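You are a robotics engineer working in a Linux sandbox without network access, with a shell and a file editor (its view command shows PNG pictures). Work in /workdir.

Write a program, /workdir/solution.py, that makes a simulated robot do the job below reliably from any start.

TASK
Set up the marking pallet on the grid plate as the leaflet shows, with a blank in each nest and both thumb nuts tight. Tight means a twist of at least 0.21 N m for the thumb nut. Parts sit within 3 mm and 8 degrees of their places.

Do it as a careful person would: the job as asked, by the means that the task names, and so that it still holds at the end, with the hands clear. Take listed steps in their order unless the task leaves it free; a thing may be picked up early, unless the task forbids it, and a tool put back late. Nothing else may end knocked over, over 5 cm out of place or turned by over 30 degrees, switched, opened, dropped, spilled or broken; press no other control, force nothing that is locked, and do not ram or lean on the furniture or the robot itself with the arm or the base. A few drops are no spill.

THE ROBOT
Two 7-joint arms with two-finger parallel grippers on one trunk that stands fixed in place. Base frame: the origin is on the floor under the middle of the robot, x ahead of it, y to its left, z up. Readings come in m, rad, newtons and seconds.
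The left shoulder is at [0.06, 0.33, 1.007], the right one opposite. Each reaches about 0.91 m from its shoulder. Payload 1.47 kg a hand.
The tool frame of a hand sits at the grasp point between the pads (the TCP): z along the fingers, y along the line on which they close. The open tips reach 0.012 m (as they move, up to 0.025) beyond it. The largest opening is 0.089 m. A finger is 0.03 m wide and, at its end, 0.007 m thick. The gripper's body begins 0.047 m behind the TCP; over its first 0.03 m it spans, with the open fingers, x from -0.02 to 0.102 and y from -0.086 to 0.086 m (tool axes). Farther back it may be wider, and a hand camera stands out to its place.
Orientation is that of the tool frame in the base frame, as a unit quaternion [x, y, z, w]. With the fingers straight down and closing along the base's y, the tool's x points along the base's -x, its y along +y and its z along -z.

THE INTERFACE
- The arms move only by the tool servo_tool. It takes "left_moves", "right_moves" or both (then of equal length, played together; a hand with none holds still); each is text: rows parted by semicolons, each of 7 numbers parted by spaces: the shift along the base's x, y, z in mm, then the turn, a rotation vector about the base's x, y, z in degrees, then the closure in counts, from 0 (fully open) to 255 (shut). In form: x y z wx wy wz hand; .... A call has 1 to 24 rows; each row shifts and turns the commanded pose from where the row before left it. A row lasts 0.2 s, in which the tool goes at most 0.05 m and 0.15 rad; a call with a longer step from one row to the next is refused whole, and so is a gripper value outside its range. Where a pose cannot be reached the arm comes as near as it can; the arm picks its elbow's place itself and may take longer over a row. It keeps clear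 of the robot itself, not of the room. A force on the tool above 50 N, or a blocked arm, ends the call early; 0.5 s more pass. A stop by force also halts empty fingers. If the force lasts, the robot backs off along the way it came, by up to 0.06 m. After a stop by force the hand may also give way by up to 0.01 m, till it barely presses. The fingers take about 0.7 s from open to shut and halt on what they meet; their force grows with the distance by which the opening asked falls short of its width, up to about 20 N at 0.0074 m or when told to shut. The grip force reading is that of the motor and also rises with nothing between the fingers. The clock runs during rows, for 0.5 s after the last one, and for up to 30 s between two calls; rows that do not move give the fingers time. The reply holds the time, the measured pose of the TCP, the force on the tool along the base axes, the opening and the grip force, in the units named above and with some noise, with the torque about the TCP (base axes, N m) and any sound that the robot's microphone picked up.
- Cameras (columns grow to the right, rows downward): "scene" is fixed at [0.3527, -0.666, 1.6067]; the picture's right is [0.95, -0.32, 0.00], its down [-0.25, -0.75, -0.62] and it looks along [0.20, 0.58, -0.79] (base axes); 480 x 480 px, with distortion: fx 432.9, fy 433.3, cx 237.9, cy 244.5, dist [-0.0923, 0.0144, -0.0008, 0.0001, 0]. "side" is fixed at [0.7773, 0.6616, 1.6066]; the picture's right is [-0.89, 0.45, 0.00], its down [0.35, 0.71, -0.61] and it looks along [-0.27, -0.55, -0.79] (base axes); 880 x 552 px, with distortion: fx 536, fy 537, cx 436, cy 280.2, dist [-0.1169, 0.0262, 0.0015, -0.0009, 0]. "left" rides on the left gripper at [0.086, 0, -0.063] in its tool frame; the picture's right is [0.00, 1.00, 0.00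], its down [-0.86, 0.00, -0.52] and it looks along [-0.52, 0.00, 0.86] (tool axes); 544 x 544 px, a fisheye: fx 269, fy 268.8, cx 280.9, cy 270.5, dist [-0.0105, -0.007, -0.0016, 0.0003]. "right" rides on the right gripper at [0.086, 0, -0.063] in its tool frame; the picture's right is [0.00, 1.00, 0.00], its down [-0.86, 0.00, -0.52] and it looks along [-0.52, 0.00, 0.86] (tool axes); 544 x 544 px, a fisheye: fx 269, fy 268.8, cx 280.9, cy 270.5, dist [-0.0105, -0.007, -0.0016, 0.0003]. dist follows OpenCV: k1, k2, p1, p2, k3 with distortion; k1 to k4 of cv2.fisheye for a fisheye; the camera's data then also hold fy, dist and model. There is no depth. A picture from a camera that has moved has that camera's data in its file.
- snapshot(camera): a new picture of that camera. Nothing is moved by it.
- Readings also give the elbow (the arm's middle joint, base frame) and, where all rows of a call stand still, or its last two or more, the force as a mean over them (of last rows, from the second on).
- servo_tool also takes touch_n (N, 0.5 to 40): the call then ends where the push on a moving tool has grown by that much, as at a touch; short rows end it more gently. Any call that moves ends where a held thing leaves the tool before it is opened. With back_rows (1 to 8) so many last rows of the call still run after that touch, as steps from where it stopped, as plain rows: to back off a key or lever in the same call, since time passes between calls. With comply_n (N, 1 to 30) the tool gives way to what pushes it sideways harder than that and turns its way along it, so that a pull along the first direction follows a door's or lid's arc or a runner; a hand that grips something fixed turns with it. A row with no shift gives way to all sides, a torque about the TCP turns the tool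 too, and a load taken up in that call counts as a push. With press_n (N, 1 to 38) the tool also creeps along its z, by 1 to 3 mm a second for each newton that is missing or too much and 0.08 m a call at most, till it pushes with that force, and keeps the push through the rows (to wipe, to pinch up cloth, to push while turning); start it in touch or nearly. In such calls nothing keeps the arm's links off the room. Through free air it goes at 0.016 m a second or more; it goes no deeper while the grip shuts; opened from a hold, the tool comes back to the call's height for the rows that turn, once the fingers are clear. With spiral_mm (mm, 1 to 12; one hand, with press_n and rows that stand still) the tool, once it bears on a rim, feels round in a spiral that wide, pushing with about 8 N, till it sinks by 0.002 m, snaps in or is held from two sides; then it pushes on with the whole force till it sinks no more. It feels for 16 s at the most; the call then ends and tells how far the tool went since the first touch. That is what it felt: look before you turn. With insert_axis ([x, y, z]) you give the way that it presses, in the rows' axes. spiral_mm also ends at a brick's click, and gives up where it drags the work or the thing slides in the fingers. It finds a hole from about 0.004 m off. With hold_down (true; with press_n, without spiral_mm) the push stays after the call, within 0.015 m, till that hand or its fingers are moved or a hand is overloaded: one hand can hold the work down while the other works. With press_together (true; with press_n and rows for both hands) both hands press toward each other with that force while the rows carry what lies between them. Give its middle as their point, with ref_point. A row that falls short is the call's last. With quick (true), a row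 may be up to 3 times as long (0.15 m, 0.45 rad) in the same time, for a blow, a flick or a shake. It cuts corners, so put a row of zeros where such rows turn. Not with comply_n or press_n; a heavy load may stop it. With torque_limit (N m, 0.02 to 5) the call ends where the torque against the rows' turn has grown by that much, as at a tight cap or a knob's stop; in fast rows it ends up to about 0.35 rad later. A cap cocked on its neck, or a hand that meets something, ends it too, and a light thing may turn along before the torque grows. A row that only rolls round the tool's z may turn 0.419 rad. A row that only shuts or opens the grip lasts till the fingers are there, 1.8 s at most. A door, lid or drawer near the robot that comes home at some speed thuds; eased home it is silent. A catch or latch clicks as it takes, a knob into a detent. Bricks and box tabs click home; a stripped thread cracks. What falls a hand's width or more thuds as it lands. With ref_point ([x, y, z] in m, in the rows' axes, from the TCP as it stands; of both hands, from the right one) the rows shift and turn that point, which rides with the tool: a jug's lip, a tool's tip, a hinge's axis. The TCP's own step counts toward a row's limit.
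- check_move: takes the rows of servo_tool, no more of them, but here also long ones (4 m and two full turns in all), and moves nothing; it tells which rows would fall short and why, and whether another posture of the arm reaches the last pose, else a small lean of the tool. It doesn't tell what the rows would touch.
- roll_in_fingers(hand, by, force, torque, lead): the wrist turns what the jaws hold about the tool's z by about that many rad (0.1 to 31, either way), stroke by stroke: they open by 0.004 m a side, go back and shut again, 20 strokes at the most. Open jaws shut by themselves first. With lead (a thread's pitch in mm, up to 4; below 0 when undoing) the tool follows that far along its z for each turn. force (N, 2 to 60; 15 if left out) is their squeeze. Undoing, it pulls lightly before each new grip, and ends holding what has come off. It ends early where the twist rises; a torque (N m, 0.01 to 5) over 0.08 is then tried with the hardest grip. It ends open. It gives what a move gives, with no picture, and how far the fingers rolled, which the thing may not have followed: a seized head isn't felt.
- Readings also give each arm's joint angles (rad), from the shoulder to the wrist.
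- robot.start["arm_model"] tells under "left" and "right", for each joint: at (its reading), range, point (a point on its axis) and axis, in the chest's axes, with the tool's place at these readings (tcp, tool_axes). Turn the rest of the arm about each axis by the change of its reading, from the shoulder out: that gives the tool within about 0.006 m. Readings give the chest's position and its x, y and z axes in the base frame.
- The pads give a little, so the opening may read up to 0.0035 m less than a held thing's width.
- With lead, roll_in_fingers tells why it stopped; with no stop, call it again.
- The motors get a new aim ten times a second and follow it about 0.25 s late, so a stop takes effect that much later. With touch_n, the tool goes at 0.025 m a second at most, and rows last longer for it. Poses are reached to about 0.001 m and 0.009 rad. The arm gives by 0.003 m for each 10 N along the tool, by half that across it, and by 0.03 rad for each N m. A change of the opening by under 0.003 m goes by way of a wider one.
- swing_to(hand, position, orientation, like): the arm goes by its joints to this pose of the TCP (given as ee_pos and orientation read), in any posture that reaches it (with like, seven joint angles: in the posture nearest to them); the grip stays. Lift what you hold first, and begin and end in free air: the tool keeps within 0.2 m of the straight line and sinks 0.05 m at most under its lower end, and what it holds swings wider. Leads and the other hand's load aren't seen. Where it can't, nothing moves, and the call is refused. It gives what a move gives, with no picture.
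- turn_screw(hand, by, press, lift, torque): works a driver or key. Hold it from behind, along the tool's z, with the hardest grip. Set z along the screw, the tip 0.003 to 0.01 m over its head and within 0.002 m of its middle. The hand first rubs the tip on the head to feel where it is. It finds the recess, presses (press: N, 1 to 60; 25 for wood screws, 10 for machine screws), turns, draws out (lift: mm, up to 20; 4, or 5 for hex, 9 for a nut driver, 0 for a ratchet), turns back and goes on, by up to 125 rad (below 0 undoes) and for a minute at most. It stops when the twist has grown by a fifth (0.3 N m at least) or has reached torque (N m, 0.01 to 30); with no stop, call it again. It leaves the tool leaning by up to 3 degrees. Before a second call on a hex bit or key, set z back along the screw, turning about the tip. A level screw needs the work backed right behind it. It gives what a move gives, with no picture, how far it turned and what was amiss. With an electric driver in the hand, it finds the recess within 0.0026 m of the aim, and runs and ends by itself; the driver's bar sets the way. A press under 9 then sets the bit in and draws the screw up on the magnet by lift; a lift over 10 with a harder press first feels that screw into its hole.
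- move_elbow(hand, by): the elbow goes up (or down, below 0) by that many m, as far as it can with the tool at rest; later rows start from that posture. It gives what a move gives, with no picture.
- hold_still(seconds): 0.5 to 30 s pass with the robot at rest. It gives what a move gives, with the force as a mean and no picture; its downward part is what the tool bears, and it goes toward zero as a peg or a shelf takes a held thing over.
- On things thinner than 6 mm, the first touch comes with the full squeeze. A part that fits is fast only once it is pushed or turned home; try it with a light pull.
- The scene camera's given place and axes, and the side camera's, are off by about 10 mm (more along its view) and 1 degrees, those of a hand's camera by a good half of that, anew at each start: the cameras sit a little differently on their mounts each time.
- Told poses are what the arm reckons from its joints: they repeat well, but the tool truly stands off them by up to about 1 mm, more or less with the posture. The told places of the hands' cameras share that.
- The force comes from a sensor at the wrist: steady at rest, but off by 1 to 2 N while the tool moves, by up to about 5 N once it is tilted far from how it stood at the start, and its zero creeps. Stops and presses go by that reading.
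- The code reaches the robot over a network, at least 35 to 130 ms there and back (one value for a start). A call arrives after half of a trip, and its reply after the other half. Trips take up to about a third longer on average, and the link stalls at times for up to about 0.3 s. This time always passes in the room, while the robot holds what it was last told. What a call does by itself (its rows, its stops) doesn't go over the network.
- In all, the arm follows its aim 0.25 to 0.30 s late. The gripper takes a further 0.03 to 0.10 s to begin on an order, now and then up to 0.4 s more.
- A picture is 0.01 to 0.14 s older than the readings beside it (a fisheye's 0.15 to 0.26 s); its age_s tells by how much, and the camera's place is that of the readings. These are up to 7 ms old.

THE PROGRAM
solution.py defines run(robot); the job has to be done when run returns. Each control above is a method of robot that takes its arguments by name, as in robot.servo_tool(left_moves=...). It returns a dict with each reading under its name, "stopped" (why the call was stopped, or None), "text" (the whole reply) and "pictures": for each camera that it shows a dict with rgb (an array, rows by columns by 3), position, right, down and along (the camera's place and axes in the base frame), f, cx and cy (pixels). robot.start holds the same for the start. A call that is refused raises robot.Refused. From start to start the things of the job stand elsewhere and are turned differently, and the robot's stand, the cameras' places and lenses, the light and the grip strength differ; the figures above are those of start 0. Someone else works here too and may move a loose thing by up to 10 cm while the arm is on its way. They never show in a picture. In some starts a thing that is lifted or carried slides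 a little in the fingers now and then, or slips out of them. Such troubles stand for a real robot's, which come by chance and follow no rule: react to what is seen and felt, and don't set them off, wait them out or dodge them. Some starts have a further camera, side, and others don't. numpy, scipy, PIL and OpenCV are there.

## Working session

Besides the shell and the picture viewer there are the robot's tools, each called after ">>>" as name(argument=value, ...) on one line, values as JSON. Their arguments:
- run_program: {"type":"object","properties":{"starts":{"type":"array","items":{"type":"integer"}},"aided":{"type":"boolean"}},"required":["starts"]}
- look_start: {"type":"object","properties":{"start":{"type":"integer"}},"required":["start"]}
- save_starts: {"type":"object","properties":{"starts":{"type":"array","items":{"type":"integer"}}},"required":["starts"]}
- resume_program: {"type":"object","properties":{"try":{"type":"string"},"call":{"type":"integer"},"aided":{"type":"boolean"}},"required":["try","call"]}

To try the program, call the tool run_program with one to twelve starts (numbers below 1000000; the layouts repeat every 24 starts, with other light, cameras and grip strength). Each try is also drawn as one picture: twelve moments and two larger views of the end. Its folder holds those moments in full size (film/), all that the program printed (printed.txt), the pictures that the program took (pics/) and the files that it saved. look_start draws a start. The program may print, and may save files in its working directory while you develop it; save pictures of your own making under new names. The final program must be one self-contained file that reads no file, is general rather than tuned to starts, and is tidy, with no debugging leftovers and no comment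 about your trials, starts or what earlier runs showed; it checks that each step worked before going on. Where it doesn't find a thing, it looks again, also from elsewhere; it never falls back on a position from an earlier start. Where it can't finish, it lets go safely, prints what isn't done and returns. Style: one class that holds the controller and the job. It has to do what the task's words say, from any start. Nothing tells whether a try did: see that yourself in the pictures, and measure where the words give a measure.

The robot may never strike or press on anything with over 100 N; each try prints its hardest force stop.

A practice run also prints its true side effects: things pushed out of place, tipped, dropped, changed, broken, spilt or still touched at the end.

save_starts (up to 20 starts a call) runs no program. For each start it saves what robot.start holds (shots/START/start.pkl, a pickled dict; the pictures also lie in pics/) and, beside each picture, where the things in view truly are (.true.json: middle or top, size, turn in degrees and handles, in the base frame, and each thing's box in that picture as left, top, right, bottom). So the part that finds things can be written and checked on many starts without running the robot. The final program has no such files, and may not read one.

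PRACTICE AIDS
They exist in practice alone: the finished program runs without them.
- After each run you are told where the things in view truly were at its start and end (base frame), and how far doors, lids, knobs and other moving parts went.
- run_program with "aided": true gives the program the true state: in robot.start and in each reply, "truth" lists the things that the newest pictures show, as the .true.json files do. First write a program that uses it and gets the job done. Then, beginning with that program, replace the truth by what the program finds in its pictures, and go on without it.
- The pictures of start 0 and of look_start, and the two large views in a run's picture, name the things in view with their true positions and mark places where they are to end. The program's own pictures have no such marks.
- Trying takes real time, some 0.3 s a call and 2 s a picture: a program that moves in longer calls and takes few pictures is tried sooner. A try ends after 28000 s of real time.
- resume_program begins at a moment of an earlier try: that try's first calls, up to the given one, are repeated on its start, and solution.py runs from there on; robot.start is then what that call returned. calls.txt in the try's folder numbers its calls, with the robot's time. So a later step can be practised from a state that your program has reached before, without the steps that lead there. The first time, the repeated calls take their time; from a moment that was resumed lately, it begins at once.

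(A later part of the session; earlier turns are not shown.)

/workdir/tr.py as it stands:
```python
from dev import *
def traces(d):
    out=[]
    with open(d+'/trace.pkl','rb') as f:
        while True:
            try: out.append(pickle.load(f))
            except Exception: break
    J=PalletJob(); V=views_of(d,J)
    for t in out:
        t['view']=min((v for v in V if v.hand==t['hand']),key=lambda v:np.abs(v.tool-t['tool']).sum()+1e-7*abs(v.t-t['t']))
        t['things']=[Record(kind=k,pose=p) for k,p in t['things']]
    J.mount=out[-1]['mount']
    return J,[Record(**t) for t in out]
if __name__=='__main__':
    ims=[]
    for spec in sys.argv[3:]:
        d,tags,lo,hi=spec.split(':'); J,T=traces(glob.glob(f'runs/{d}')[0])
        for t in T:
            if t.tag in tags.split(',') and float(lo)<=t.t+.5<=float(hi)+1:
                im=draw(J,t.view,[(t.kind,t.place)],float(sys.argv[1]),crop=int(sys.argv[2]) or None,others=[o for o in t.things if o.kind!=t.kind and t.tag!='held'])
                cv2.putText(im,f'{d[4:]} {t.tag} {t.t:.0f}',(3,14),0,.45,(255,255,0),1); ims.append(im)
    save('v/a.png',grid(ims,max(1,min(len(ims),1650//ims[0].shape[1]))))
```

```bash
cd /workdir; cat src/i_survey.py src/k_nut.py src/rec.py x/drop.py
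```

```text
    # ------------------------------------------------------------------ taking stock

    def survey(self):
        """Look over the bench, calibrate the cameras on the plate and find the parts."""
        views = [self.make_view(hand, self.robot.start["pictures"][hand]) for hand in HANDS]
        self.leaflet = self.find_leaflet(views)
        for hand in HANDS:
            self.set_opening(hand, 0.0)
            for number, (x, y, z, tilt) in enumerate(SURVEY_POSES[hand]):
                tool = tool_pose((x, y, z), self.outward(hand, (x, y)), tilt * DEG)
                board = [(self.widened(self.height_map([self.leaflet]), 20), 1.0)]
                while self.crowding(board, apply(tool, self.hand_shape(0.0).points)):
                    tool[0, 3] -= 0.02
                views += self.look_from(hand, tool)
                if number == 0:
                    self.leaflet = self.find_leaflet(views)
        self.find_plate(views)
        self.leaflet = self.find_leaflet(views)
        self.find_parts(views)
        self.map_clutter(views)
        self.first_places = [(Record(kind=part.kind, pose=part.pose), part) for part in self.things(self.plate, self.leaflet)]
        self.first_views = views[len(HANDS):]
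        for view in views:
            view.tints = view.grain = None

    def find_plate(self, views):
        """Find the plate, view it from several sides with each camera, and tell its front from its back."""
        sightings = []

        def add(new_views):
            for view in new_views:
                found = self.spot_plate(view)
                if found:
                    sightings.append((view, inverse(self.camera(view)) @ found.pose))
            return new_views

        add(views)
        for x, y in product((0.6, 0.45, 0.75), (0.05, -0.15, 0.25)):
            if not sightings:
                views += add(self.look_at((x, y, PLATE_TOP)))
        if not sightings:
            raise RuntimeError("the plate was not found")
        self.plate = Record(kind="plate", pose=self.calibrate(sightings))
        for hand in HANDS[::-1]:
            for twist, tilt in ((100, 0), (0, 0), (0, 30), (-100, 0)):
                views += add(self.look_at(self.plate.pose[:3, 3], twist * SIDE[hand], tilt, hands=[hand]))
        self.plate.pose = self.calibrate(sightings)
        evidence = self.stripe_evidence(views, self.plate.pose)
        for y in (-0.14, 0.14):
            if abs(evidence) < 1.5:
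                views += self.look_at(apply(self.plate.pose, (0, y, 0)), height=0.08)
                evidence = self.stripe_evidence(views, self.plate.pose)
        self.plate.pose = self.plate.pose @ pose(yaw=np.pi * (evidence < 0))
        self.note("plate", self.plate.pose[:3, 3] / MM, round(yaw_of(self.plate.pose) / DEG, 1), "sightings", len(sightings), "stripe", round(evidence, 1), "mounts", [(inverse(CAMERA_MOUNT) @ m)[:3, 3] / MM for m in self.mount.values()])  # dev

    # ------------------------------------------------------------------ keeping track

    @staticmethod
    def lose(part, *trail):
        """Note that a part is missing, with where it was last and, if it was on its way, where it came from."""
        part.pose, part.trail, part.seated = None, [np.array(place[:2]) for place in trail], False

    def neighbours(self, part, place):
        """The known things that may hide some of a part at a pose."""
        return [thing for thing in self.things(part) if self.apart(thing, place[:3, 3]) < 0.1 + KINDS[part.kind].radius]

    def relocate(self, part, view):
        """Fit a loose part anew in a view; False if it isn't about where it was."""
        others, least = self.neighbours(part, part.pose), KINDS[part.kind].merit
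        found = max((self.refine([view], part.kind, part.pose, others, reaches) for reaches in (WIDE_REACH, NEAR_REACH)),
                    key=lambda found: found.merit)
        self.note("  see", part.kind, (found.pose - part.pose)[:2, 3] / MM, round(wrap(yaw_of(found.pose @ inverse(part.pose))) / DEG, 1), "merit", round(found.merit, 2), view=view, kind=part.kind, place=found.pose)  # dev
        if found.merit < least * (0.47 if part.kind == "pin" or part.tumbled else 0.8):
            return False
        doubtful = found.merit < 1.2 * least and found.pose[:3, 2] @ part.pose[:3, 2] > 0
        part.pose = between(part.pose, found.pose, 0.5 if doubtful else 1.0)
        return True

    def relocate_plate(self, view, blockers):
        """Fit the plate and all that sits on it anew; gives a pose halfway between the known one and the view's."""
        riders, known = [part for part in self.parts if part.seated], self.plate.pose
        others = self.things(self.plate, *riders) + blockers
        found = self.fit([view], "plate", known, [2 * MM, 2 * MM, MM, 0, 0, 0.01], others, WIDE_REACH, riders=riders)
        self.note("  plate", found.change[[0, 1, 2, 5]] / MM, "support", round(found.support, 2), found.count, view=view, kind="plate", place=found.pose)  # dev
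        seen, share = found.pose, 0.25
        if found.support < 0.45:
            found = self.spot_plate(view)
            seen, share = known if found is None else found.pose, 1.0
            seen = seen @ pose(yaw=np.pi * (seen[:3, 0] @ known[:3, 0] < 0))
        self.plate.pose = between(known, pose([*seen[:2, 3], PLATE_TOP], yaw_of(seen)), share)
        for part in riders:
            part.pose = self.plate.pose @ part.seat
        if norm((self.plate.pose - known)[:3, 3]) > 6 * MM:
            raise RuntimeError("the plate has been moved")
        return between(self.plate.pose, seen, 0.35)

    def seems_seated(self, part, view):
        """Whether a view shows a part in its seat."""
        seat = self.relocate_plate(view, [Record(kind=part.kind, pose=self.plate.pose @ part.seat)]) @ part.seat
        others, turns = self.neighbours(part, seat), 0.02 * bool(KINDS[part.kind].period)
        found = self.fit([view], part.kind, seat, [1.5 * MM, 1.5 * MM, 0, 0, 0, turns], others)
        merit = self.likeness([view], part.kind, found.pose, others)[0]
        self.note("  seat", part.kind, found.change[[0, 1, 5]] / MM, "support", round(found.support, 2), found.count, "merit", round(merit, 2), view=view, kind=part.kind, place=found.pose)  # dev
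        least = KINDS[part.kind].merit * (0.5 if part.kind == "pin" else 0.75)
        return merit > least and norm(found.change[:2]) < 3 * MM and abs(found.change[5]) < 6 * DEG

    def look_around(self, spot, height=0.13):
        """Two views of a place on the bench, from its left and its right."""
        return [view for twist in (-40, 40) for view in self.look_at((*spot[:2], BENCH), twist, height=height)]

    def look_again(self, old):
        """A list of at most one view from where an old one was taken, with a map of what is new in it."""
        self.set_opening(old.hand, old.opening)
        views = [view for view in self.look_from(old.hand, old.tool) if norm((view.tool - old.tool)[:3, 3]) < 5 * MM]
        for view in views:
            view.news = self.compare(view, old)
            self.note("  again", [old is v for v in self.first_views].index(True), (view.tool - old.tool)[:3, 3] / MM)  # dev
        return self.blank_out(views)

    def changed_places(self, part):
        """Places where something new looks like a missing part, as ever more of the first views are taken again."""
        trail = np.linspace(*([*part.trail[end], PLATE_TOP + 0.01] for end in (0, -1)), 12)
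        left, tried, seen = list(self.first_views), [], np.ones(len(trail))

        def showing(view):
            return self.visible(view, trail) * (0.2 / norm(trail - self.camera(view)[:3, 3])) ** 2

        def worth(view):
            spacing = min([norm((view.tool - other.tool)[:3, 3]) for other in self.new_views] + [0.3])
            return (showing(view) / seen ** 2).sum() + spacing * len(self.new_views) + 0.5 * (view.hand == self.busy)

        while left:
            for _ in range(min(3, len(left))):
                old = left.pop(int(np.argmax([worth(view) for view in left])))
                seen += showing(old)
                self.new_views += self.look_again(old)
            seeds, appeals = self.seeds(self.new_views, part.kind, self.things(), fallen=True)
            appeals *= (seeds[:, 0] > self.bench.min_bound[0] - 0.07)
            appeals /= 1 + norm((seeds[:, None] - trail)[..., :2]).min(1) / 0.1
            self.note("  seeds", (seeds[np.argsort(-appeals)][:5] / MM).round().tolist(), (-np.sort(-appeals))[:5].round(2).tolist())  # dev
            fresh = [seeds[index] for index in np.argsort(-appeals) if appeals[index] > (0.05 if left else 0.02)
                     and all(norm((seeds[index] - place)[:2]) > 0.015 for place in tried)]
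            tried += fresh[:2 if left else 5]
            yield from fresh[:2 if left else 5]

    def candidates(self, part, views, spot, seeds):
        """Where some views may show a missing part near a spot, however it lies, likeliest first."""
        name, shape, others = part.kind, KINDS[part.kind], self.things()
        found = [guess for guess in self.search(views, name, others, seeds, True)
                 if self.apart(self.plate, apply(guess.pose, shape.middle)) > 2 * MM]
        sockets = [part.seat, part.seat @ pose(UP * NUT_RUN)][:1 + (name == "nut")]
        sockets += [pose((x * MM, y * MM, part.seat[2, 3])) for x, y in HOLES if name in ("pin", "target")]
        found += [Record(kind=name, pose=place, merit=self.likeness(views, name, place, others)[0], tumbled=False)
                  for place in self.plate.pose @ np.array(sockets) if norm(place[:2, 3] - spot[:2]) < 0.1]
        found.sort(key=lambda guess: norm(guess.pose[:2, 3] - spot[:2]) * shape.merit - guess.merit)
        distinct = []
        for guess in found:
            middle = apply(guess.pose, shape.middle)
            if guess.merit > 0.7 * shape.merit and all(self.apart(other, middle) > 2 * MM for other in others[1:] + distinct):
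                distinct.append(guess)
        return distinct

    def confirm(self, part, guess, views):
        """A guess as it comes out with a close look added; it counts for less where the fingers found nothing."""
        middle, others = apply(guess.pose, KINDS[part.kind].middle), self.neighbours(guess, guess.pose)
        views = self.blank_out(self.look_at(middle, height=0.07)) + self.best_views(views, middle, others)
        found = self.refine(views, part.kind, guess.pose, others, WIDE_REACH[1:], guess.tumbled)
        self.note("  candidate", apply(found.pose, KINDS[guess.kind].middle) / MM, "up", found.pose[2, 2].round(2), guess.tumbled, round(guess.merit, 2), round(found.merit, 2), view=views[0], kind=guess.kind, place=found.pose)  # dev
        found.merit *= 0.8 ** sum(self.apart(found, place) < 0 for place in part.misses)
        return found

    def recheck(self, views, spot):
        """Follow the loose parts round a spot, which a falling part may have knocked aside or covered."""
        for part in self.parts:
            if part.pose is not None and not part.seated and self.apart(part, spot) < 0.025 + KINDS[part.kind].radius / 4:
                spread = [4 * MM, 4 * MM, 0, 0, 0, 0.06 * bool(KINDS[part.kind].period)]
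                found = self.fit(views, part.kind, part.pose, spread, self.neighbours(part, part.pose), WIDE_REACH)
                self.note("  recheck", part.kind, found.change[[0, 1, 5]] / MM, round(found.support, 2), found.count)  # dev
                if found.support < 0.35:
                    self.clutter = np.maximum(self.clutter, self.height_map([part]))
                    self.lose(part, part.pose[:3, 3])
                elif norm(found.change[:2]) > 2 * MM:
                    part.pose = found.pose

    def sightings(self, part, spot, span):
        """Close looks at whatever may be a missing part round a spot; a spot with a height is itself suspected."""
        views, seeds = self.look_around(spot, 0.1 + span / 5), [spot] * (len(spot) == 3)
        if seeds:
            self.recheck(views, spot)
        self.blank_out(views)
        more, _ = self.seeds(views, part.kind, self.things(), np.repeat(spot[:2], 2) + [-span, span] * 2, True)
        more = [seed for seed in more if all(norm((seed - other)[:2]) > 8 * MM for other in seeds)]
        seeds += more[:1 if seeds else 20 if part.kind == "pin" else 4]
        for guess in self.candidates(part, views, spot, seeds)[:2]:
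            yield self.confirm(part, guess, views)

    def find_again(self, part):
        """Look for a missing part where the bench has changed, then along its way, then all over the bench."""
        least, trail = KINDS[part.kind].merit, part.trail or [self.plate.pose[:2, 3]]
        way = np.linspace(trail[0], trail[-1], int(norm(trail[-1] - trail[0]) / 0.12) + 1)
        everywhere = sorted(SEARCH_SPOTS, key=lambda spot: norm(spot - way[0]))
        # Each round: where to look, how widely, and the likeness that ends it; each settles for less than the last.
        rounds = [(self.changed_places(part) if part.trail else (), 0.06, least + 0.22),
                  (way, 0.16, least + 0.1), (everywhere, 0.16, least + 0.03)]
        best = Record(merit=0.0)
        for spots, span, enough in rounds:
            for found in (found for spot in spots if best.merit < enough for found in self.sightings(part, spot, span)):
                best = max(best, found, key=lambda guess: guess.merit)
                if best.merit > enough:
                    break
            if not part.handled:
                self.new_views = []
        self.new_views = []
        if best.merit < 0.8 * least:
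            raise LookupError("it was not found")
        part.pose, part.tumbled, part.staged = best.pose, best.tumbled, False

    def record_seated(self, part):
        part.pose, part.seated = self.plate.pose @ part.seat, True

    # ------------------------------------------------------------------ the thumb nuts

    def stroke_range(self, hand, tool_at, opening):
        """How far the hand can turn each way round a stud, within reach and clear of everything."""
        room, points, limits = self.room(), self.hand_shape(opening).points, []
        for step in (-0.1, 0.1):
            angle = 0.0
            while (abs(self.stance(hand, tool_at(angle + step))[3]) < 125 * DEG and abs(angle) < 4
                   and self.stretch(hand, tool_at(angle + step)) < STRETCH - 0.003
                   and self.crowding(room, apply(tool_at(angle + step), points)) < 3):
                angle += step
            limits.append(angle)
        return limits

    def comes_off(self, hand):
        """Whether the nut follows a light pull, as one that is not on the thread does."""
        self.follow(hand, [], still=3)
        start, before = self.tool(hand), self.upward_force(hand)
        self.follow(hand, [pose(UP * 0.004) @ start], step=0.002, still=3)
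        pull, rise = before - self.upward_force(hand), self.tool(hand)[2, 3] - start[2, 3]
        self.note("  pull", round(pull, 1), (self.tool(hand) - start)[:3, 3] / MM)  # dev
        self.send("servo_tool", hand, [(0, 0, -4, 0, 0, 0)])
        return pull < 2 and rise > 2.5 * MM

    def twist(self, hand, axis):
        """The torque on the tool about an upright axis."""
        lever = self.tool(hand)[:3, 3] - axis
        return self.now[hand + "_wrist_torque"][2] + np.cross(lever, self.now[hand + "_wrist_force"])[2]

    def screw_on(self, goal):
        """Set the held nut on its stud and turn it, stroke by stroke, until it is tight; False if it doesn't bite."""
        load, hand = self.load, self.load.hand
        landings = self.touch_down(hand, goal, NUT_RUN, 3)
        goal, run = next((landing for landing in landings if landing[1] < NUT_RUN + 2 * MM), (None, None))
        if goal is None:
            return False
        axis = (goal @ load.held)[:3, 3]
        grip, upright, wide = pose(-axis) @ goal, goal[2, 2] < -0.999, load.width + 0.008
        turned, bites, zero, twist, peak = 0.0, False, self.twist(hand, axis), 0.0, 0.0

        def tool_at(angle, gain=0.0):
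            height = max(run - 0.5 * MM - (turned + gain) * THREAD_PITCH / (2 * np.pi), 0.0)
            return pose(axis + UP * height, angle) @ grip

        def angle_now():
            return (low + high) / 2 + wrap(yaw_of(self.tool(hand) @ inverse(goal)) - (low + high) / 2)

        def turn(last, speed=1.0, start=None):
            pace = 0.4 if upright and norm(grip[:2, 3]) < 2 * MM else 0.14
            angles = np.linspace(angle_now(), last, int(abs(last - angle_now()) / (speed * pace)) + 2)
            path = [tool_at(angle, max(angles[0] - angle, 0.0)) for angle in angles]
            self.follow(hand, path[start is not None:], turn=pace + 0.005, start=start)

        low, high = self.stroke_range(hand, tool_at, wide)
        self.note("  range", round(low, 1), round(high, 1), "grip", grip[:2, 3] / MM, upright)  # dev
        while turned < MOST_TURNING and high - low > 0.3:
            first, twists = angle_now(), []
            # Near its seat the nut is turned in short steps, for the twist reads true only at rest.
            if twist > SNUG or turned > NUT_TURNING:
                while len(twists) < 20 and angle_now() > low and (len(twists) < 8 or max(twists) > SNUG):
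                    turn(angle_now() - 0.06, start=tool_at(angle_now()))
                    twists.append(self.twist(hand, axis) - zero)
                    if twists[-1] > np.clip(0.93 * peak or TIGHT, JUST_TIGHT, TIGHT) and turned > 0.6 * NUT_TURNING:
                        self.note("  TIGHT", round(turned, 1), np.round(twists, 2).tolist())  # dev
                        self.load = load
                        return True
                peak = max(twists) if max(twists, default=0.0) > SNUG else 0.0
            if not peak:
                turn(low, 0.75)
            turned, twist = turned + first - angle_now(), max(abs(self.twist(hand, axis) - zero), peak)
            push = np.array(self.now[hand + "_wrist_force"])
            self.note("  stroke", round(turned, 1), (self.tool(hand) - goal)[:3, 3] / MM, "F", push, "M", round(twist, 2), "zero", round(zero, 2), "o", self.now[hand + "_opening"], np.round(twists, 2).tolist())  # dev
            if turned > 5 and not bites:
                bites = not self.comes_off(hand)
                if not bites:
                    return False
                self.load = None
            self.move_fingers(hand, wide)
            # The stud has pushed the hand toward its true axis.
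            axis[:2] += 0.5 * GIVE * np.clip(push - self.now[hand + "_wrist_force"], -10, 10)[:2]
            if upright:
                grip[:2, 3] = 0.0
            turn(high)
            if norm((self.tool(hand) - tool_at(high))[:3, 3]) > MM:
                self.follow(hand, [tool_at(high)], still=2)
            zero = self.twist(hand, axis)
            self.move_fingers(hand, 0.0)
        self.load, load.part.pose = load, goal @ load.held
        self.let_go(0.008)
        raise LookupError("a thumb nut did not come down tight")


class Recorder:
    def __init__(self, robot):
        import pickle, time
        self.robot, self.start, self.Refused = robot, robot.start, robot.Refused
        self.f = open('log.pkl', 'wb'); self.pickle = pickle; self.t0 = time.time(); self.count = -1
        self.put('start', {}, robot.start)
    def put(self, name, kw, r):
        import time
        self.count += 1; r = dict(r); r['pictures'] = {k: {a: (cv2.imencode('.png', b)[1] if a == 'rgb' else b) for a, b in p.items()} for k, p in r.get('pictures', {}).items()}
        self.pickle.dump((name, kw, r, time.time() - self.t0), self.f); self.f.flush()
    def __getattr__(self, name):
        def f(**kw):
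            r = getattr(self.robot, name)(**kw); self.put(name, kw, r); return r
        return f


import pickle, os
np.set_printoptions(suppress=True, precision=1, linewidth=250, legacy="1.25")
import builtins
def print(*a, **k):
    with open("notes.txt", "a") as f: builtins.print(*a, file=f)
def note(self, *words, view=None, **data):
    print(f"{self.now['time_s']:4.0f}", *words, flush=True)
    if view is not None:
        with open("trace.pkl", "ab") as f:
            pickle.dump(dict(data, tag=words[0].strip(), t=self.now["time_s"], tool=view.tool, hand=view.hand, mount=self.mount,
                             things=[(t.kind, t.pose) for t in self.things()]), f)
PalletJob.note = note
STATE = ("mount", "closure", "refused", "busy", "plate", "leaflet", "bench", "parts", "load", "first_places")
def checkpoint(self):
    if not os.path.exists("first.pkl"): pickle.dump([Record(**dict(vars(v), tints=None, grain=None)) for v in self.first_views], open("first.pkl", "wb"))
    pickle.dump(dict({k: getattr(self, k) for k in STATE}, clutter=self.clutter[::4, ::4]), open(f"state_{self.robot.count}.pkl", "wb"))
PalletJob.checkpoint = checkpoint
def dev_run(robot, state=None, first=None):
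    import traceback
    if state:
        fake = dict(pickle.load(open(os.path.dirname(state) + "/log.pkl", "rb"))[2]); fake.update(robot.start); robot.start.update(fake)
    J = PalletJob(Recorder(robot))
    if state:
        vars(J).update(pickle.load(open(state, "rb"))); J.clutter = J.clutter.repeat(4, 0).repeat(4, 1)
        J.first_views = pickle.load(open(os.path.dirname(state) + "/first.pkl", "rb"))
    try:
        if first: first(J)
        else: J.run()
    except Exception: print(traceback.format_exc())
    print("END", J.now["time_s"]); builtins.print(open("notes.txt").read().split("\n")[-3:][0][:200])


CHANCE, LAST, KINDS_TO_DROP, FLIP, SHOVE = 0.55, 19, None, 0.12, 0.15
def run(robot):
    rng = np.random.default_rng(int(robot.start["pictures"]["left"]["rgb"].sum()) + 1)
    plain_travel, plain_install, plain_screw, plain_find = PalletJob.travel, PalletJob.install, PalletJob.screw_on, PalletJob.find_again
    def travel(self, hand, goal, beyond=()):
        load = self.load
        if load and load.hand == hand and getattr(load.part, "doomed", False):
            load.part.doomed = False
            rows = self.rows(hand, self.route(hand, goal), 0.045, 0.145)[:MOST_ROWS] + [np.zeros(6)]
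            rows = rows[:MOST_ROWS]; k = int(rng.integers(0 if rng.random() < .5 else int(.6 * len(rows)), len(rows)))
            wide = int(255 * (1 - (load.width + 0.008) / FULL_OPENING))
            text = "; ".join(" ".join(f"{v:.3f}" for v in row) + f" {wide if i >= k - 2 else 255}" for i, row in enumerate(rows))
            self.note("DROP", load.part.kind, k, len(rows))
            self.call("servo_tool", **{hand + "_moves": text})
            self.move_fingers(hand, 0.0)
        return plain_travel(self, hand, goal, beyond)
    def install(self, part):
        number = [p is part for p in self.parts].index(True)
        if number >= LAST or self.now["time_s"] > 1900: raise LookupError("end of test")
        part.doomed = rng.random() < (CHANCE * .7 if part.kind == "pin" else CHANCE) and (KINDS_TO_DROP is None or any(k in part.kind for k in KINDS_TO_DROP))
        try:
            if "nest" in part.kind and part.pose is not None and rng.random() < FLIP:
                self.note("FLIPTEST", part.kind); keep = PalletJob.pocket_side
                PalletJob.pocket_side = lambda self, views, name, place, others: place
                doomed, part.doomed = part.doomed, False
                part.pose = part.pose @ pose(UP * .014, turn=(np.pi, 0, 0))
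                try:
                    for _ in range(5):
                        if part.pose is None or part.pose[2, 2] > .9: break
                        if not self.load: self.pick(part)
                        if self.load:
                            self.load.stage = self.load.stage or KINDS[part.kind].attitudes[:1]
                            self.set_down()
                except RuntimeError as e: print("fliptest:", e)
                PalletJob.pocket_side = keep
            plain_install(self, part)
        except LookupError as e:
            print("FAILED", part.kind, e)
            if self.load: self.set_down()
            if "nest" in part.kind or part.kind == "mask": raise
    def find_again(self, part):
        pictures = self.call("snapshot", camera="scene")
        names = {"pin": "locating pin", "target": "camera target", "round blank": "cylinder cap", "oblong blank": "spool cover", "hexagon blank": "gland blank", "mask": "marking mask"}
        known = [t.pose[:2, 3] for t in self.things() if t.kind == part.kind]
        self.note("TRUTH", [t["centre"] for t in pictures.get("truth", []) if t["name"] == names.get(part.kind, part.kind) and all(norm(k - t["centre"][:2]) > .006 for k in known)], "trail", (np.array(part.trail) / MM).round().tolist())
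        pickle.dump({k: getattr(self, k) for k in STATE}, open(f"lost_{self.now['time_s']:.0f}.pkl", "wb"))
        self.deadline = self.now["time_s"] + 420
        try: plain_find(self, part)
        finally: self.deadline = 1e9
        if rng.random() < SHOVE and not getattr(part, "shoved", False):
            part.shoved = True
            try: self.plan_shove(part); part.misses = [apply(part.pose, KINDS[part.kind].middle)] * 3
            except LookupError: print("no test shove")
    plain_snapshot = PalletJob.snapshot
    def snapshot(self, hand):
        if self.now["time_s"] > getattr(self, "deadline", 1e9): raise LookupError("search cut short")
        return plain_snapshot(self, hand)
    PalletJob.snapshot = snapshot
    def screw_on(self, goal):
        left = next(self.touch_down(self.load.hand, goal, NUT_RUN, 3))[1]
        return left < NUT_RUN + 3 * MM
    PalletJob.travel, PalletJob.install, PalletJob.find_again, PalletJob.screw_on = travel, install, find_again, screw_on
    dev_run(robot)
```

```bash
cd /workdir; ls runs | tail -22; for s in 13 23; do d=$(ls -d runs/024*start$s 2>/dev/null || ls -d runs/*024*$s); echo $d; grep -n -A14 "DROP pin" $d/notes.txt | cut -c1-200 | tail -42 | head -60; done; cat t32.py t33.py
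```

```text
021_start19
022_start12
022_start14
022_start16
022_start17
022_start20
022_start22
022_start3
022_start4
022_start6
022_start9
023_start3
024_start10
024_start13
024_start15
024_start18
024_start2
024_start21
024_start23
024_start5
024_start7
024_start8
runs/024_start13
17: 123 DROP pin 6 10
18-pin: it slipped out of the fingers.
19- 127 TRUTH [[0.503, -0.023, 0.75]] trail [[608.0, 65.0], [448.0, -76.0]]
20- 132   again 15 [ 0.1  0.  -0.3]
21- 136   again 14 [0.2 0.2 0.4]
22- 141   again 12 [-0.2  0.  -0.7]
23- 141   seeds [[503.0, -30.0, 753.0], [518.0, -12.0, 753.0], [465.0, -70.0, 747.0], [410.0, -75.0, 747.0], [425.0, -90.0, 747.0]] [0.59, 0.58, 0.49, 0.45, 0.26]
24- 150   recheck mask [-0.5  0.5  0.4] 0.73 1620
25- 157   candidate [499.5 -22.8 754.3] up 0.36 True 0.38 0.22
26- 165   recheck mask [-0.6  0.5  2. ] 0.71 1646
27- 173   candidate [499.  -23.2 754. ] up 0.0 False 0.41 0.22
28- 177   again 3 [-0.1 -0.1  0.1]
29- 181   again 0 [-0.3  0.7  0.2]
30- 185   again 2 [ 1.1 -0.5 -0.6]
31- 185   seeds [[503.0, -30.0, 753.0], [518.0, -12.0, 753.0], [465.0, -70.0, 747.0], [433.0, -72.0, 747.0], [410.0, -75.0, 747.0]] [0.55, 0.51, 0.37, 0.22, 0.14]
runs/024_start23
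17: 126 DROP pin 5 8
18-pin: it slipped out of the fingers.
19- 130 TRUTH [[0.542, 0.145, 0.748]] trail [[644.0, 145.0], [483.0, 137.0]]
20- 134   again 8 [0.4 0.6 0.2]
21- 138   again 4 [-0.3 -0.6  0.5]
22- 141   again 10 [-0.1  0.8 -0.2]
23- 141   seeds [[553.0, 143.0, 753.0], [500.0, 145.0, 747.0], [535.0, 150.0, 753.0], [473.0, 138.0, 747.0], [445.0, 100.0, 747.0]] [0.49, 0.33, 0.3, 0.27, 0.09]
24- 149   recheck mask [-0.   0.2 -3.7] 0.48 1526
25- 156   candidate [543.2 147.8 747.6] up 0.0 False 0.51 0.5
26- 156 SHOVE pin left tilt/twist [  0.  -70.2] cost 6.3 [567.  147.8 772.8] [511.  147.8 772.8]
27- 167   shoved [-19.6  -0.1   1.8] stopped in row 6 (left hand): the force on the tool changed by as much as was asked; the commanded pose now lies on the row's line, as far along as the tool got
28- 168 TRUTH [[0.534, 0.146, 0.749]] trail [[524.0, 148.0], [543.0, 148.0]]
29- 172   again 4 [0.2 0.2 0. ]
30- 175   again 10 [-0.4  0.5  0. ]
31- 179   again 8 [ 0.9 -0.4  0.4]
from drop import *
import re
# offline benchmark: candidates + confirm from the logged views of each loss
def cases(run):
    out=[]; T=None
    for l in open('runs/'+run+'/notes.txt'):
        if 'TRUTH' in l: out.append([float(l.split()[0]),eval(l.split('TRUTH')[1].split('trail')[0])])
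    return out
for a in sys.argv[1:]:
    run,t=a.split(':'); J,part,W,L=lost(run,float(t)); J.new_views=J.blank_out(W); t0=time.time()
    T=min(cases(run),key=lambda c:abs(c[0]-float(t)))[1]
    S,A=J.seeds(W,part.kind,J.things(),fallen=True); s=min(S[:4],key=lambda s:min(np.linalg.norm(s-x) for x in T)) if T else S[0]
    C=sorted([v for v in L if v.news is None and v.t>W[-1].t][:3],key=lambda v:v.t)
    if hasattr(J,'recheck'): J.recheck(C[:2],s)
    J.blank_out(C); F=J.candidates(part,C[:2],s,[s]); mid=lambda f:apply(f.pose,KINDS[part.kind].middle)
    fmt=lambda f:(round(float(f.merit),2),f.tumbled,(mid(f)/MM-(min(T,key=lambda x:np.linalg.norm(mid(f)-x)) if T else 0)*np.array(1000)).round().tolist(),round(np.arccos(f.pose[2,2])/DEG))
    print(a,part.kind,round(time.time()-t0),[fmt(f) for f in F[:2]])
    if not F: continue
    G=J.search(C[::-1],part.kind,J.things(),[mid(F[0])],True); print('    3 views',round(time.time()-t0),[fmt(f) for f in G[:2]])
    f=max(G+F[:1],key=lambda f:f.merit); part.pose=f.pose; part.tumbled=f.tumbled; J.new_views=[]; t0=time.time()
    pickle.dump((J.plate,J.leaflet,J.parts,J.clutter[::4,::4],J.bench,J.mount,[p is part for p in J.parts].index(True)),open(f'v/case_{run}_{t}.pkl','wb'))
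    ims=globals().setdefault('ims',[]); ims.append(draw(J,C[-1],[(part.kind,f.pose)],1.3,crop=270))
save('v/a.png',grid(ims,6))
from drop import *
J=PalletJob(); ims=[]
for f in sorted(glob.glob('v/case_*.pkl')):
    J.plate,J.leaflet,J.parts,c,J.bench,J.mount,i=pickle.load(open(f,'rb')); J.clutter=c.repeat(4,0).repeat(4,1); part=J.parts[i]; part.staged=False
    t0=time.time(); m=J.plan(part)
    print(f[7:-4],part.kind,round(np.arccos(part.pose[2,2])/DEG),m and (m.hand,round(float(m.cost),1),m.width,[(J.stance(m.hand,e.tool)[3:]/DEG).round().tolist()+[round(float(e.tool[2,1]),2),e.gap,round(float(e.pose[2,2]),1)] for e in m.ends]),round(time.time()-t0))
    t0=time.time()
    try:
        s=J.plan_shove(part); print('      shove',s.hand,round(float(s.cost),1),J.stance(s.hand,s.ends[0])[3:]/DEG,s.ends[0][:3,3]/MM,round(time.time()-t0))
        top=J.height_map(J.things()); im=np.clip((top-BENCH)/.05,0,1)[...,None]*np.array([200,200,200]); im[J.height_map([part])>BENCH]=(255,60,60); im=np.ascontiguousarray(im.astype(np.uint8))
        for e,col in zip(s.ends,((0,255,0),(0,160,255))): r,c=J.cells(apply(e,J.hand_shape(0.).tips)); cv2.polylines(im,[cv2.convexHull(np.int32(np.column_stack([c,r])))],True,col)
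        r,c=J.cells(part.pose[:3,3]); ims.append(im[r-140:r+140,c-140:c+140][::-1,::-1])
    except LookupError as e: print('      ',e)
save('v/a.png',grid(ims,6))
```

```bash
cd /workdir; sed -n 31,50p runs/024_start13/notes.txt | cut -c1-170; python tr.py 2 300 024_start13:candidate:150:180 024_start23:candidate:150:160 2>&1 | tail -3; cat drop.py | head -30
```

```text
 185   seeds [[503.0, -30.0, 753.0], [518.0, -12.0, 753.0], [465.0, -70.0, 747.0], [433.0, -72.0, 747.0], [410.0, -75.0, 747.0]] [0.55, 0.51, 0.37, 0.22, 0.14]
 196   recheck mask [-0.5  0.4  0.2] 0.74 1492
 202   candidate [501.4 -22.5 747.5] up 0.0 False 0.47 0.44
 202 SHOVE pin left tilt/twist [ 40.  -70.8] cost 11.8 [513.3  21.7 777. ] [506.1  -5.3 777. ]
 223   shoved [ -7.3 -26.9  -0.2] None
 224 TRUTH [[0.502, -0.029, 0.75]] trail [[494.0, -49.0], [501.0, -23.0]]
 236   again 15 [ 1.  -0.1 -0.4]
 242   again 0 [-0.3 -0.6  0.7]
 245   again 14 [ 0.3  0.1 -0.1]
 245   seeds [[503.0, -32.0, 753.0], [515.0, -15.0, 753.0], [463.0, -67.0, 747.0], [425.0, -95.0, 747.0], [430.0, -77.0, 747.0]] [0.63, 0.36, 0.24, 0.16, 0.14]
 254   recheck mask [-0.7  0.3  2.5] 0.74 1619
 261   candidate [498.5 -28.9 754.7] up 0.0 False 0.47 0.25
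 269   recheck mask [-0.1  0.4  1.5] 0.7 1640
 276   candidate [503.7 -28.9 750.7] up 0.0 False 0.47 0.49
 276 SHOVE pin left tilt/twist [  0.  -53.8] cost 8.0 [503.7   4.4 772.8] [503.7 -23.6 772.8]
 297   shoved [  0.9 -18.    1.5] stopped in row 6 (left hand): the force on the tool changed by as much as was asked; the commanded pose now lies on the row's line, as f
 298 TRUTH [[0.504, -0.051, 0.75]] trail [[505.0, -47.0], [504.0, -29.0]]
 302   again 11 [0.  0.2 0.1]
 315   again 15 [-0.1 -0.2  0.6]
 319   again 0 [ 0.2  0.3 -0.5]
from dev import *
import os,time
def state(run,t):
    """The program's knowledge at the last checkpoint before time t, and all views."""
    d=glob.glob('runs/'+run)[0]; J=PalletJob(); V=views_of(d,J); L=readlog(d)
    n=max(k for k in (int(f.split('_')[-1][:-4]) for f in glob.glob(d+'/state_*.pkl')) if max(r.get('time_s',0) for _,_,r,_ in L[:k+1])<=t)
    vars(J).update(pickle.load(open(f'{d}/state_{n}.pkl','rb'))); J.clutter=J.clutter.repeat(4,0).repeat(4,1)
    part=next(p for p in J.parts if not p.seated); part.was=part.pose; part.pose=None
    return J,V,part
def crop(J,v,p,size=160,scale=2):
    c=J.project(v,np.array(p)); return cv2.resize(cv2.getRectSubPix(show(v),(size,size),tuple(map(float,c))),None,fx=scale,fy=scale,interpolation=cv2.INTER_CUBIC)
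exec('class X:\n'+open('src/i_survey.py').read()); PalletJob.candidates=X.candidates; PalletJob.neighbours=X.neighbours
def lost(run,t,n=3):
    """Knowledge when a part was lost at time t, the first n views taken again, and later views."""
    d=glob.glob('runs/'+run)[0]; J=PalletJob(); V=views_of(d,J)
    f=min(glob.glob(d+'/lost_*.pkl'),key=lambda f:abs(float(f.split('_')[-1][:-4])-t)); t=float(f.split('_')[-1][:-4])
    vars(J).update(pickle.load(open(f,'rb'))); J.clutter=pickle.load(open(glob.glob(d+'/state_*.pkl')[0],'rb'))['clutter'].repeat(4,0).repeat(4,1)
    F=pickle.load(open(d+'/first.pkl','rb')); part=max((p for p in J.parts if p.pose is None),key=lambda p:[q is p for q in J.parts].index(True))
    W=[]; later=[v for v in V if v.t>t+.5]
    for v in later:
        o=min(F,key=lambda o:np.abs(o.tool-v.tool).sum())
        if np.abs(o.tool-v.tool).sum()<.05 and len(W)<n: v.old=o; v.news=J.compare(v,o); W.append(v)
    return J,part,W,later
for n in ('recheck','lose'): setattr(PalletJob,n,vars(X)[n])
PalletJob.note=lambda self,*w,**k: print('      ',*w)
```

View /workdir/v/a.png

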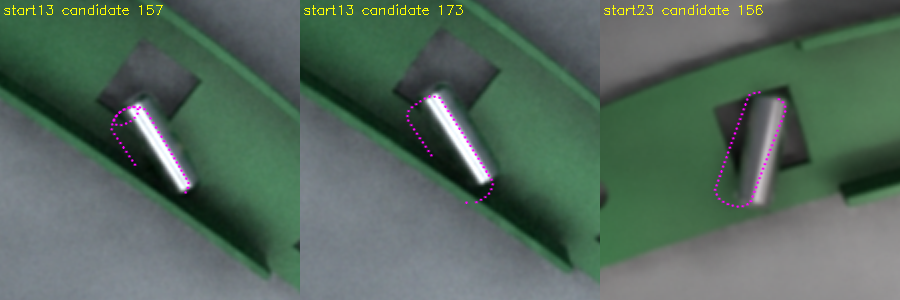

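```bash
cd /workdir; grep -n -B2 -A12 "cost 3[0-9]\.\|cost 4[0-9]\." runs/024_start10/notes.txt | grep -v "again\|seeds\|recheck" | cut -c1-190 | head -70; echo; grep -c "gap 0.036" runs/02[0-4]*/notes.txt | grep -v ":0"
```

```text
333-1442   candidate [862.6 526.9 747. ] up 1.0 False 1.41 1.41
334:1442 PICK oblong nest left tilt/twist [ 28.  -34.2] roll -0.0 cost 39.3 gap 0.036 stage at [862.6 526.9 740. ]
335-1447   see oblong nest [0.1 0. ] -0.0 merit 0.92
336-1452   shut 0.0 miss [-5.3 -0.6  6.1] grip 22.4
337-oblong nest: the fingers did not close on it.
338-1455 TRUTH [[0.864, 0.514, 0.747]] trail [[863.0, 527.0]]
343-1488   candidate [864.  513.9 747. ] up 1.0 False 1.4 1.41
344:1488 PICK oblong nest left tilt/twist [ 28.  -31.2] roll 0.0 cost 39.0 gap 0.036 stage at [864.  513.9 740. ]
345-1493   see oblong nest [0.1 0.1] 0.1 merit 0.92
346-1498   shut 0.0 miss [-4.9  1.7  6.4] grip 21.9
347-oblong nest: the fingers did not close on it.
348-1502 TRUTH [[0.866, 0.497, 0.747]] trail [[864.0, 514.0]]
353-1534   candidate [865.6 496.6 747. ] up 1.0 False 1.4 1.41
354-1534 SHOVE oblong nest left tilt/twist [ 20.  -12.9] cost 4.1 [787.7 496.6 770.6] [815.7 496.6 770.6]
355-1547   shoved [28.2  0.6  0.6] None
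356-1549 TRUTH [[0.873, 0.5, 0.747]] trail [[894.0, 497.0], [866.0, 497.0]]
--
361-1587   candidate [872.8 499.7 747. ] up 1.0 False 1.41 1.41
362:1587 PICK oblong nest left tilt/twist [ 28.  -31.2] roll -0.0 cost 39.4 gap 0.036 stage at [872.8 499.7 740. ]
363-1592   see oblong nest [ 0.2 -0.4] 0.0 merit 0.92
364-1598   shut 10.4 miss [-1.7  1.1  2.4] grip 27.8
365-oblong nest: the fingers did not close on it.
366-1602 TRUTH [[0.872, 0.518, 0.747]] trail [[873.0, 500.0]]
371-1640   candidate [872.1 518.1 747. ] up 1.0 False 1.4 1.41
372-1640 PICK oblong nest left tilt/twist [ 35.  -32.1] roll -0.0 cost 5.8 gap 0.016  at [872.1 518.1 740. ]
373-1644   see oblong nest [0.1 0.1] 0.1 merit 0.92
374-1649   shut 50.0 miss [ 0.5 -0.2 -0.9] grip 28.1

runs/020_start127/notes.txt:4
runs/020_start130/notes.txt:1
runs/024_start10/notes.txt:3
runs/024_start8/notes.txt:1
```

```bash
cd /workdir; for r in 020_start127 020_start130 024_start8; do echo $r; grep -A4 "gap 0.036" runs/$r/notes.txt | cut -c1-170; done; cat src/d_hand.py; python tr.py 1.2 420 024_start10:see:1440:1650 2>&1 | tail -1; cat lg.py
```

```text
020_start127
 389 PICK round nest left tilt/twist [10.  58.9] cost 37.2 gap 0.036 stage at [793.7 375.6 740. ]
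 400   see round nest [-0.7 -0. ] -0.0 merit 0.9
 406   shut 0.0 miss [-2.4 -0.6  6.7] grip 22.4
round nest: the fingers did not close on it.
 424   candidate [804.5 373.8 747. ] up 1.0 False 0.94 0.94
 424 PICK round nest left tilt/twist [10.  53.8] cost 37.7 gap 0.036 stage at [804.7 373.8 740. ]
 428   see round nest [-0. -0.] -0.0 merit 0.92
 434   shut 0.0 miss [-2.5 -0.7  6.6] grip 22.3
round nest: the fingers did not close on it.
 461   candidate [790.3 389.1 747. ] up 1.0 False 0.94 0.93
 461 PICK round nest left tilt/twist [10.  63.9] cost 37.0 gap 0.036 stage at [790.2 388.9 740. ]
 466   see round nest [-0.3 -0.5] -0.0 merit 0.91
 472   shut 0.0 miss [-2.3 -1.4  6.6] grip 22.0
round nest: the fingers did not close on it.
 498   candidate [781.9 395.2 747. ] up 1.0 False 0.91 0.92
 498 PICK round nest left tilt/twist [10.  74.7] cost 36.6 gap 0.036 stage at [781.9 395.2 740. ]
 503   see round nest [ 0.  -0.1] -0.0 merit 0.91
 508   shut 49.9 miss [-0.6 -1.1  0.2] grip 28.3
 516   down [773.5 393.5 740. ] 1.0 0.0 [-0.2 -0.1 -0.2]
 519 PICK round nest left tilt/twist [ 0.  -5.3] cost 2.7 gap 0.016  at [773.5 393.5 740. ]
020_start130
 434 PICK oblong nest left tilt/twist [ 28.  -38.1] cost 39.2 gap 0.036 stage at [859.6 517.3 740. ]
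 439   see oblong nest [-0.1 -0.3] 0.0 merit 0.93
 445   shut 0.0 miss [-5.3  2.   6.9] grip 22.2
oblong nest: the fingers did not close on it.
 463   candidate [852.6 502.1 747. ] up 1.0 False 0.94 0.94
024_start8
 812 PICK hexagon nest left tilt/twist [ 42.  -42.9] roll 0.0 cost 39.7 gap 0.036 stage at [876.7 372.1 740. ]
 817   see hexagon nest [ 0.  -0.3] -0.1 merit 0.64
 822   shut 52.8 miss [-3.1  1.4  3. ] grip 27.3
hexagon nest: the fingers did not close on it.
 825 TRUTH [[0.881, 0.364, 0.747]] trail [[877.0, 372.0]]
    # ------------------------------------------------------------------ the hand's own shape

    @staticmethod
    def tip_length(opening):
        """How far the finger tips reach beyond the TCP; the fingers swing on 55 mm links."""
        return np.sqrt(0.055 ** 2 - (opening / 2 - 0.009) ** 2) - 0.030

    def hand_shape(self, opening):
        """The hand in the tool frame: what its camera can see of it, and points all over it."""
        width = round(opening / MM)
        if width not in self.hand_shapes:
            half, tip = width / 2, self.tip_length(width * MM) / MM
            fingers, knuckles = [], []
            for side in (-1, 1):
                fingers += [box(31, 7, tip - 16, tip, (0, side * (half + 3.5))),
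                            box(31, 11.5, tip - 42, tip - 14.5, (0, side * (half + 5.75)))]
                knuckles += [solid(rectangle(32, 15, tip - 38, (0, side * (half + 7.5))),
                                   rectangle(34, 44, tip - 76, (0, side * (half + 22))),
                                   rectangle(30, 48, -85, (0, side * 24)))]
            body = solid(rectangle(48, 98, -45), rectangle(76, 92, -150))
            rest = [box(90, 90, -250, -150), box(30, 34, -116, -75, (-46, 0)), box(42, 32, -100, -56, (93, 0))]
            points = [skin(part, 4 * MM) for part in fingers] + [skin(part, 8 * MM) for part in knuckles]
            points += [skin(part, 14 * MM) for part in [body] + rest]
            self.hand_shapes[width] = Record(solids=fingers + knuckles + [body], points=np.vstack(points),
                                             tips=np.vstack([part.corners for part in fingers[::2]]))
        return self.hand_shapes[width]

import sys
from geo import *
np.set_printoptions(suppress=True,precision=1,linewidth=200)
def show(d,lo,hi):
    L=readlog(glob.glob('runs/'+d)[0]); last={}
    for i,(n,kw,r,t) in enumerate(L):
        if 'time_s' not in r or 'left_ee_pos' not in r: continue
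        for h in('left','right'):
            p=np.array(r[h+'_ee_pos'])*1000
            if h+'_moves' in kw and n=='servo_tool' and lo<=r['time_s']<=hi:
                R=np.array([x.split() for x in kw[h+'_moves'].split(';')],float)
                print(i,round(r['time_s']),len(R),'cmd',R[:,:3].sum(0),'got',p-last[h],'at',p,'F',np.array(r[h+'_wrist_force']),'o',round(r[h+'_opening']*1000,1),*[f'{k[:6]}={v}' for k,v in kw.items() if 'moves' not in k and 'axis' not in k],(r['stopped'] or '').split('hand): ')[-1][:30])
            last[h]=p
for a in sys.argv[1:]:
    d,lo,hi=a.split(':'); print('==',d); show(d,float(lo),float(hi))
```

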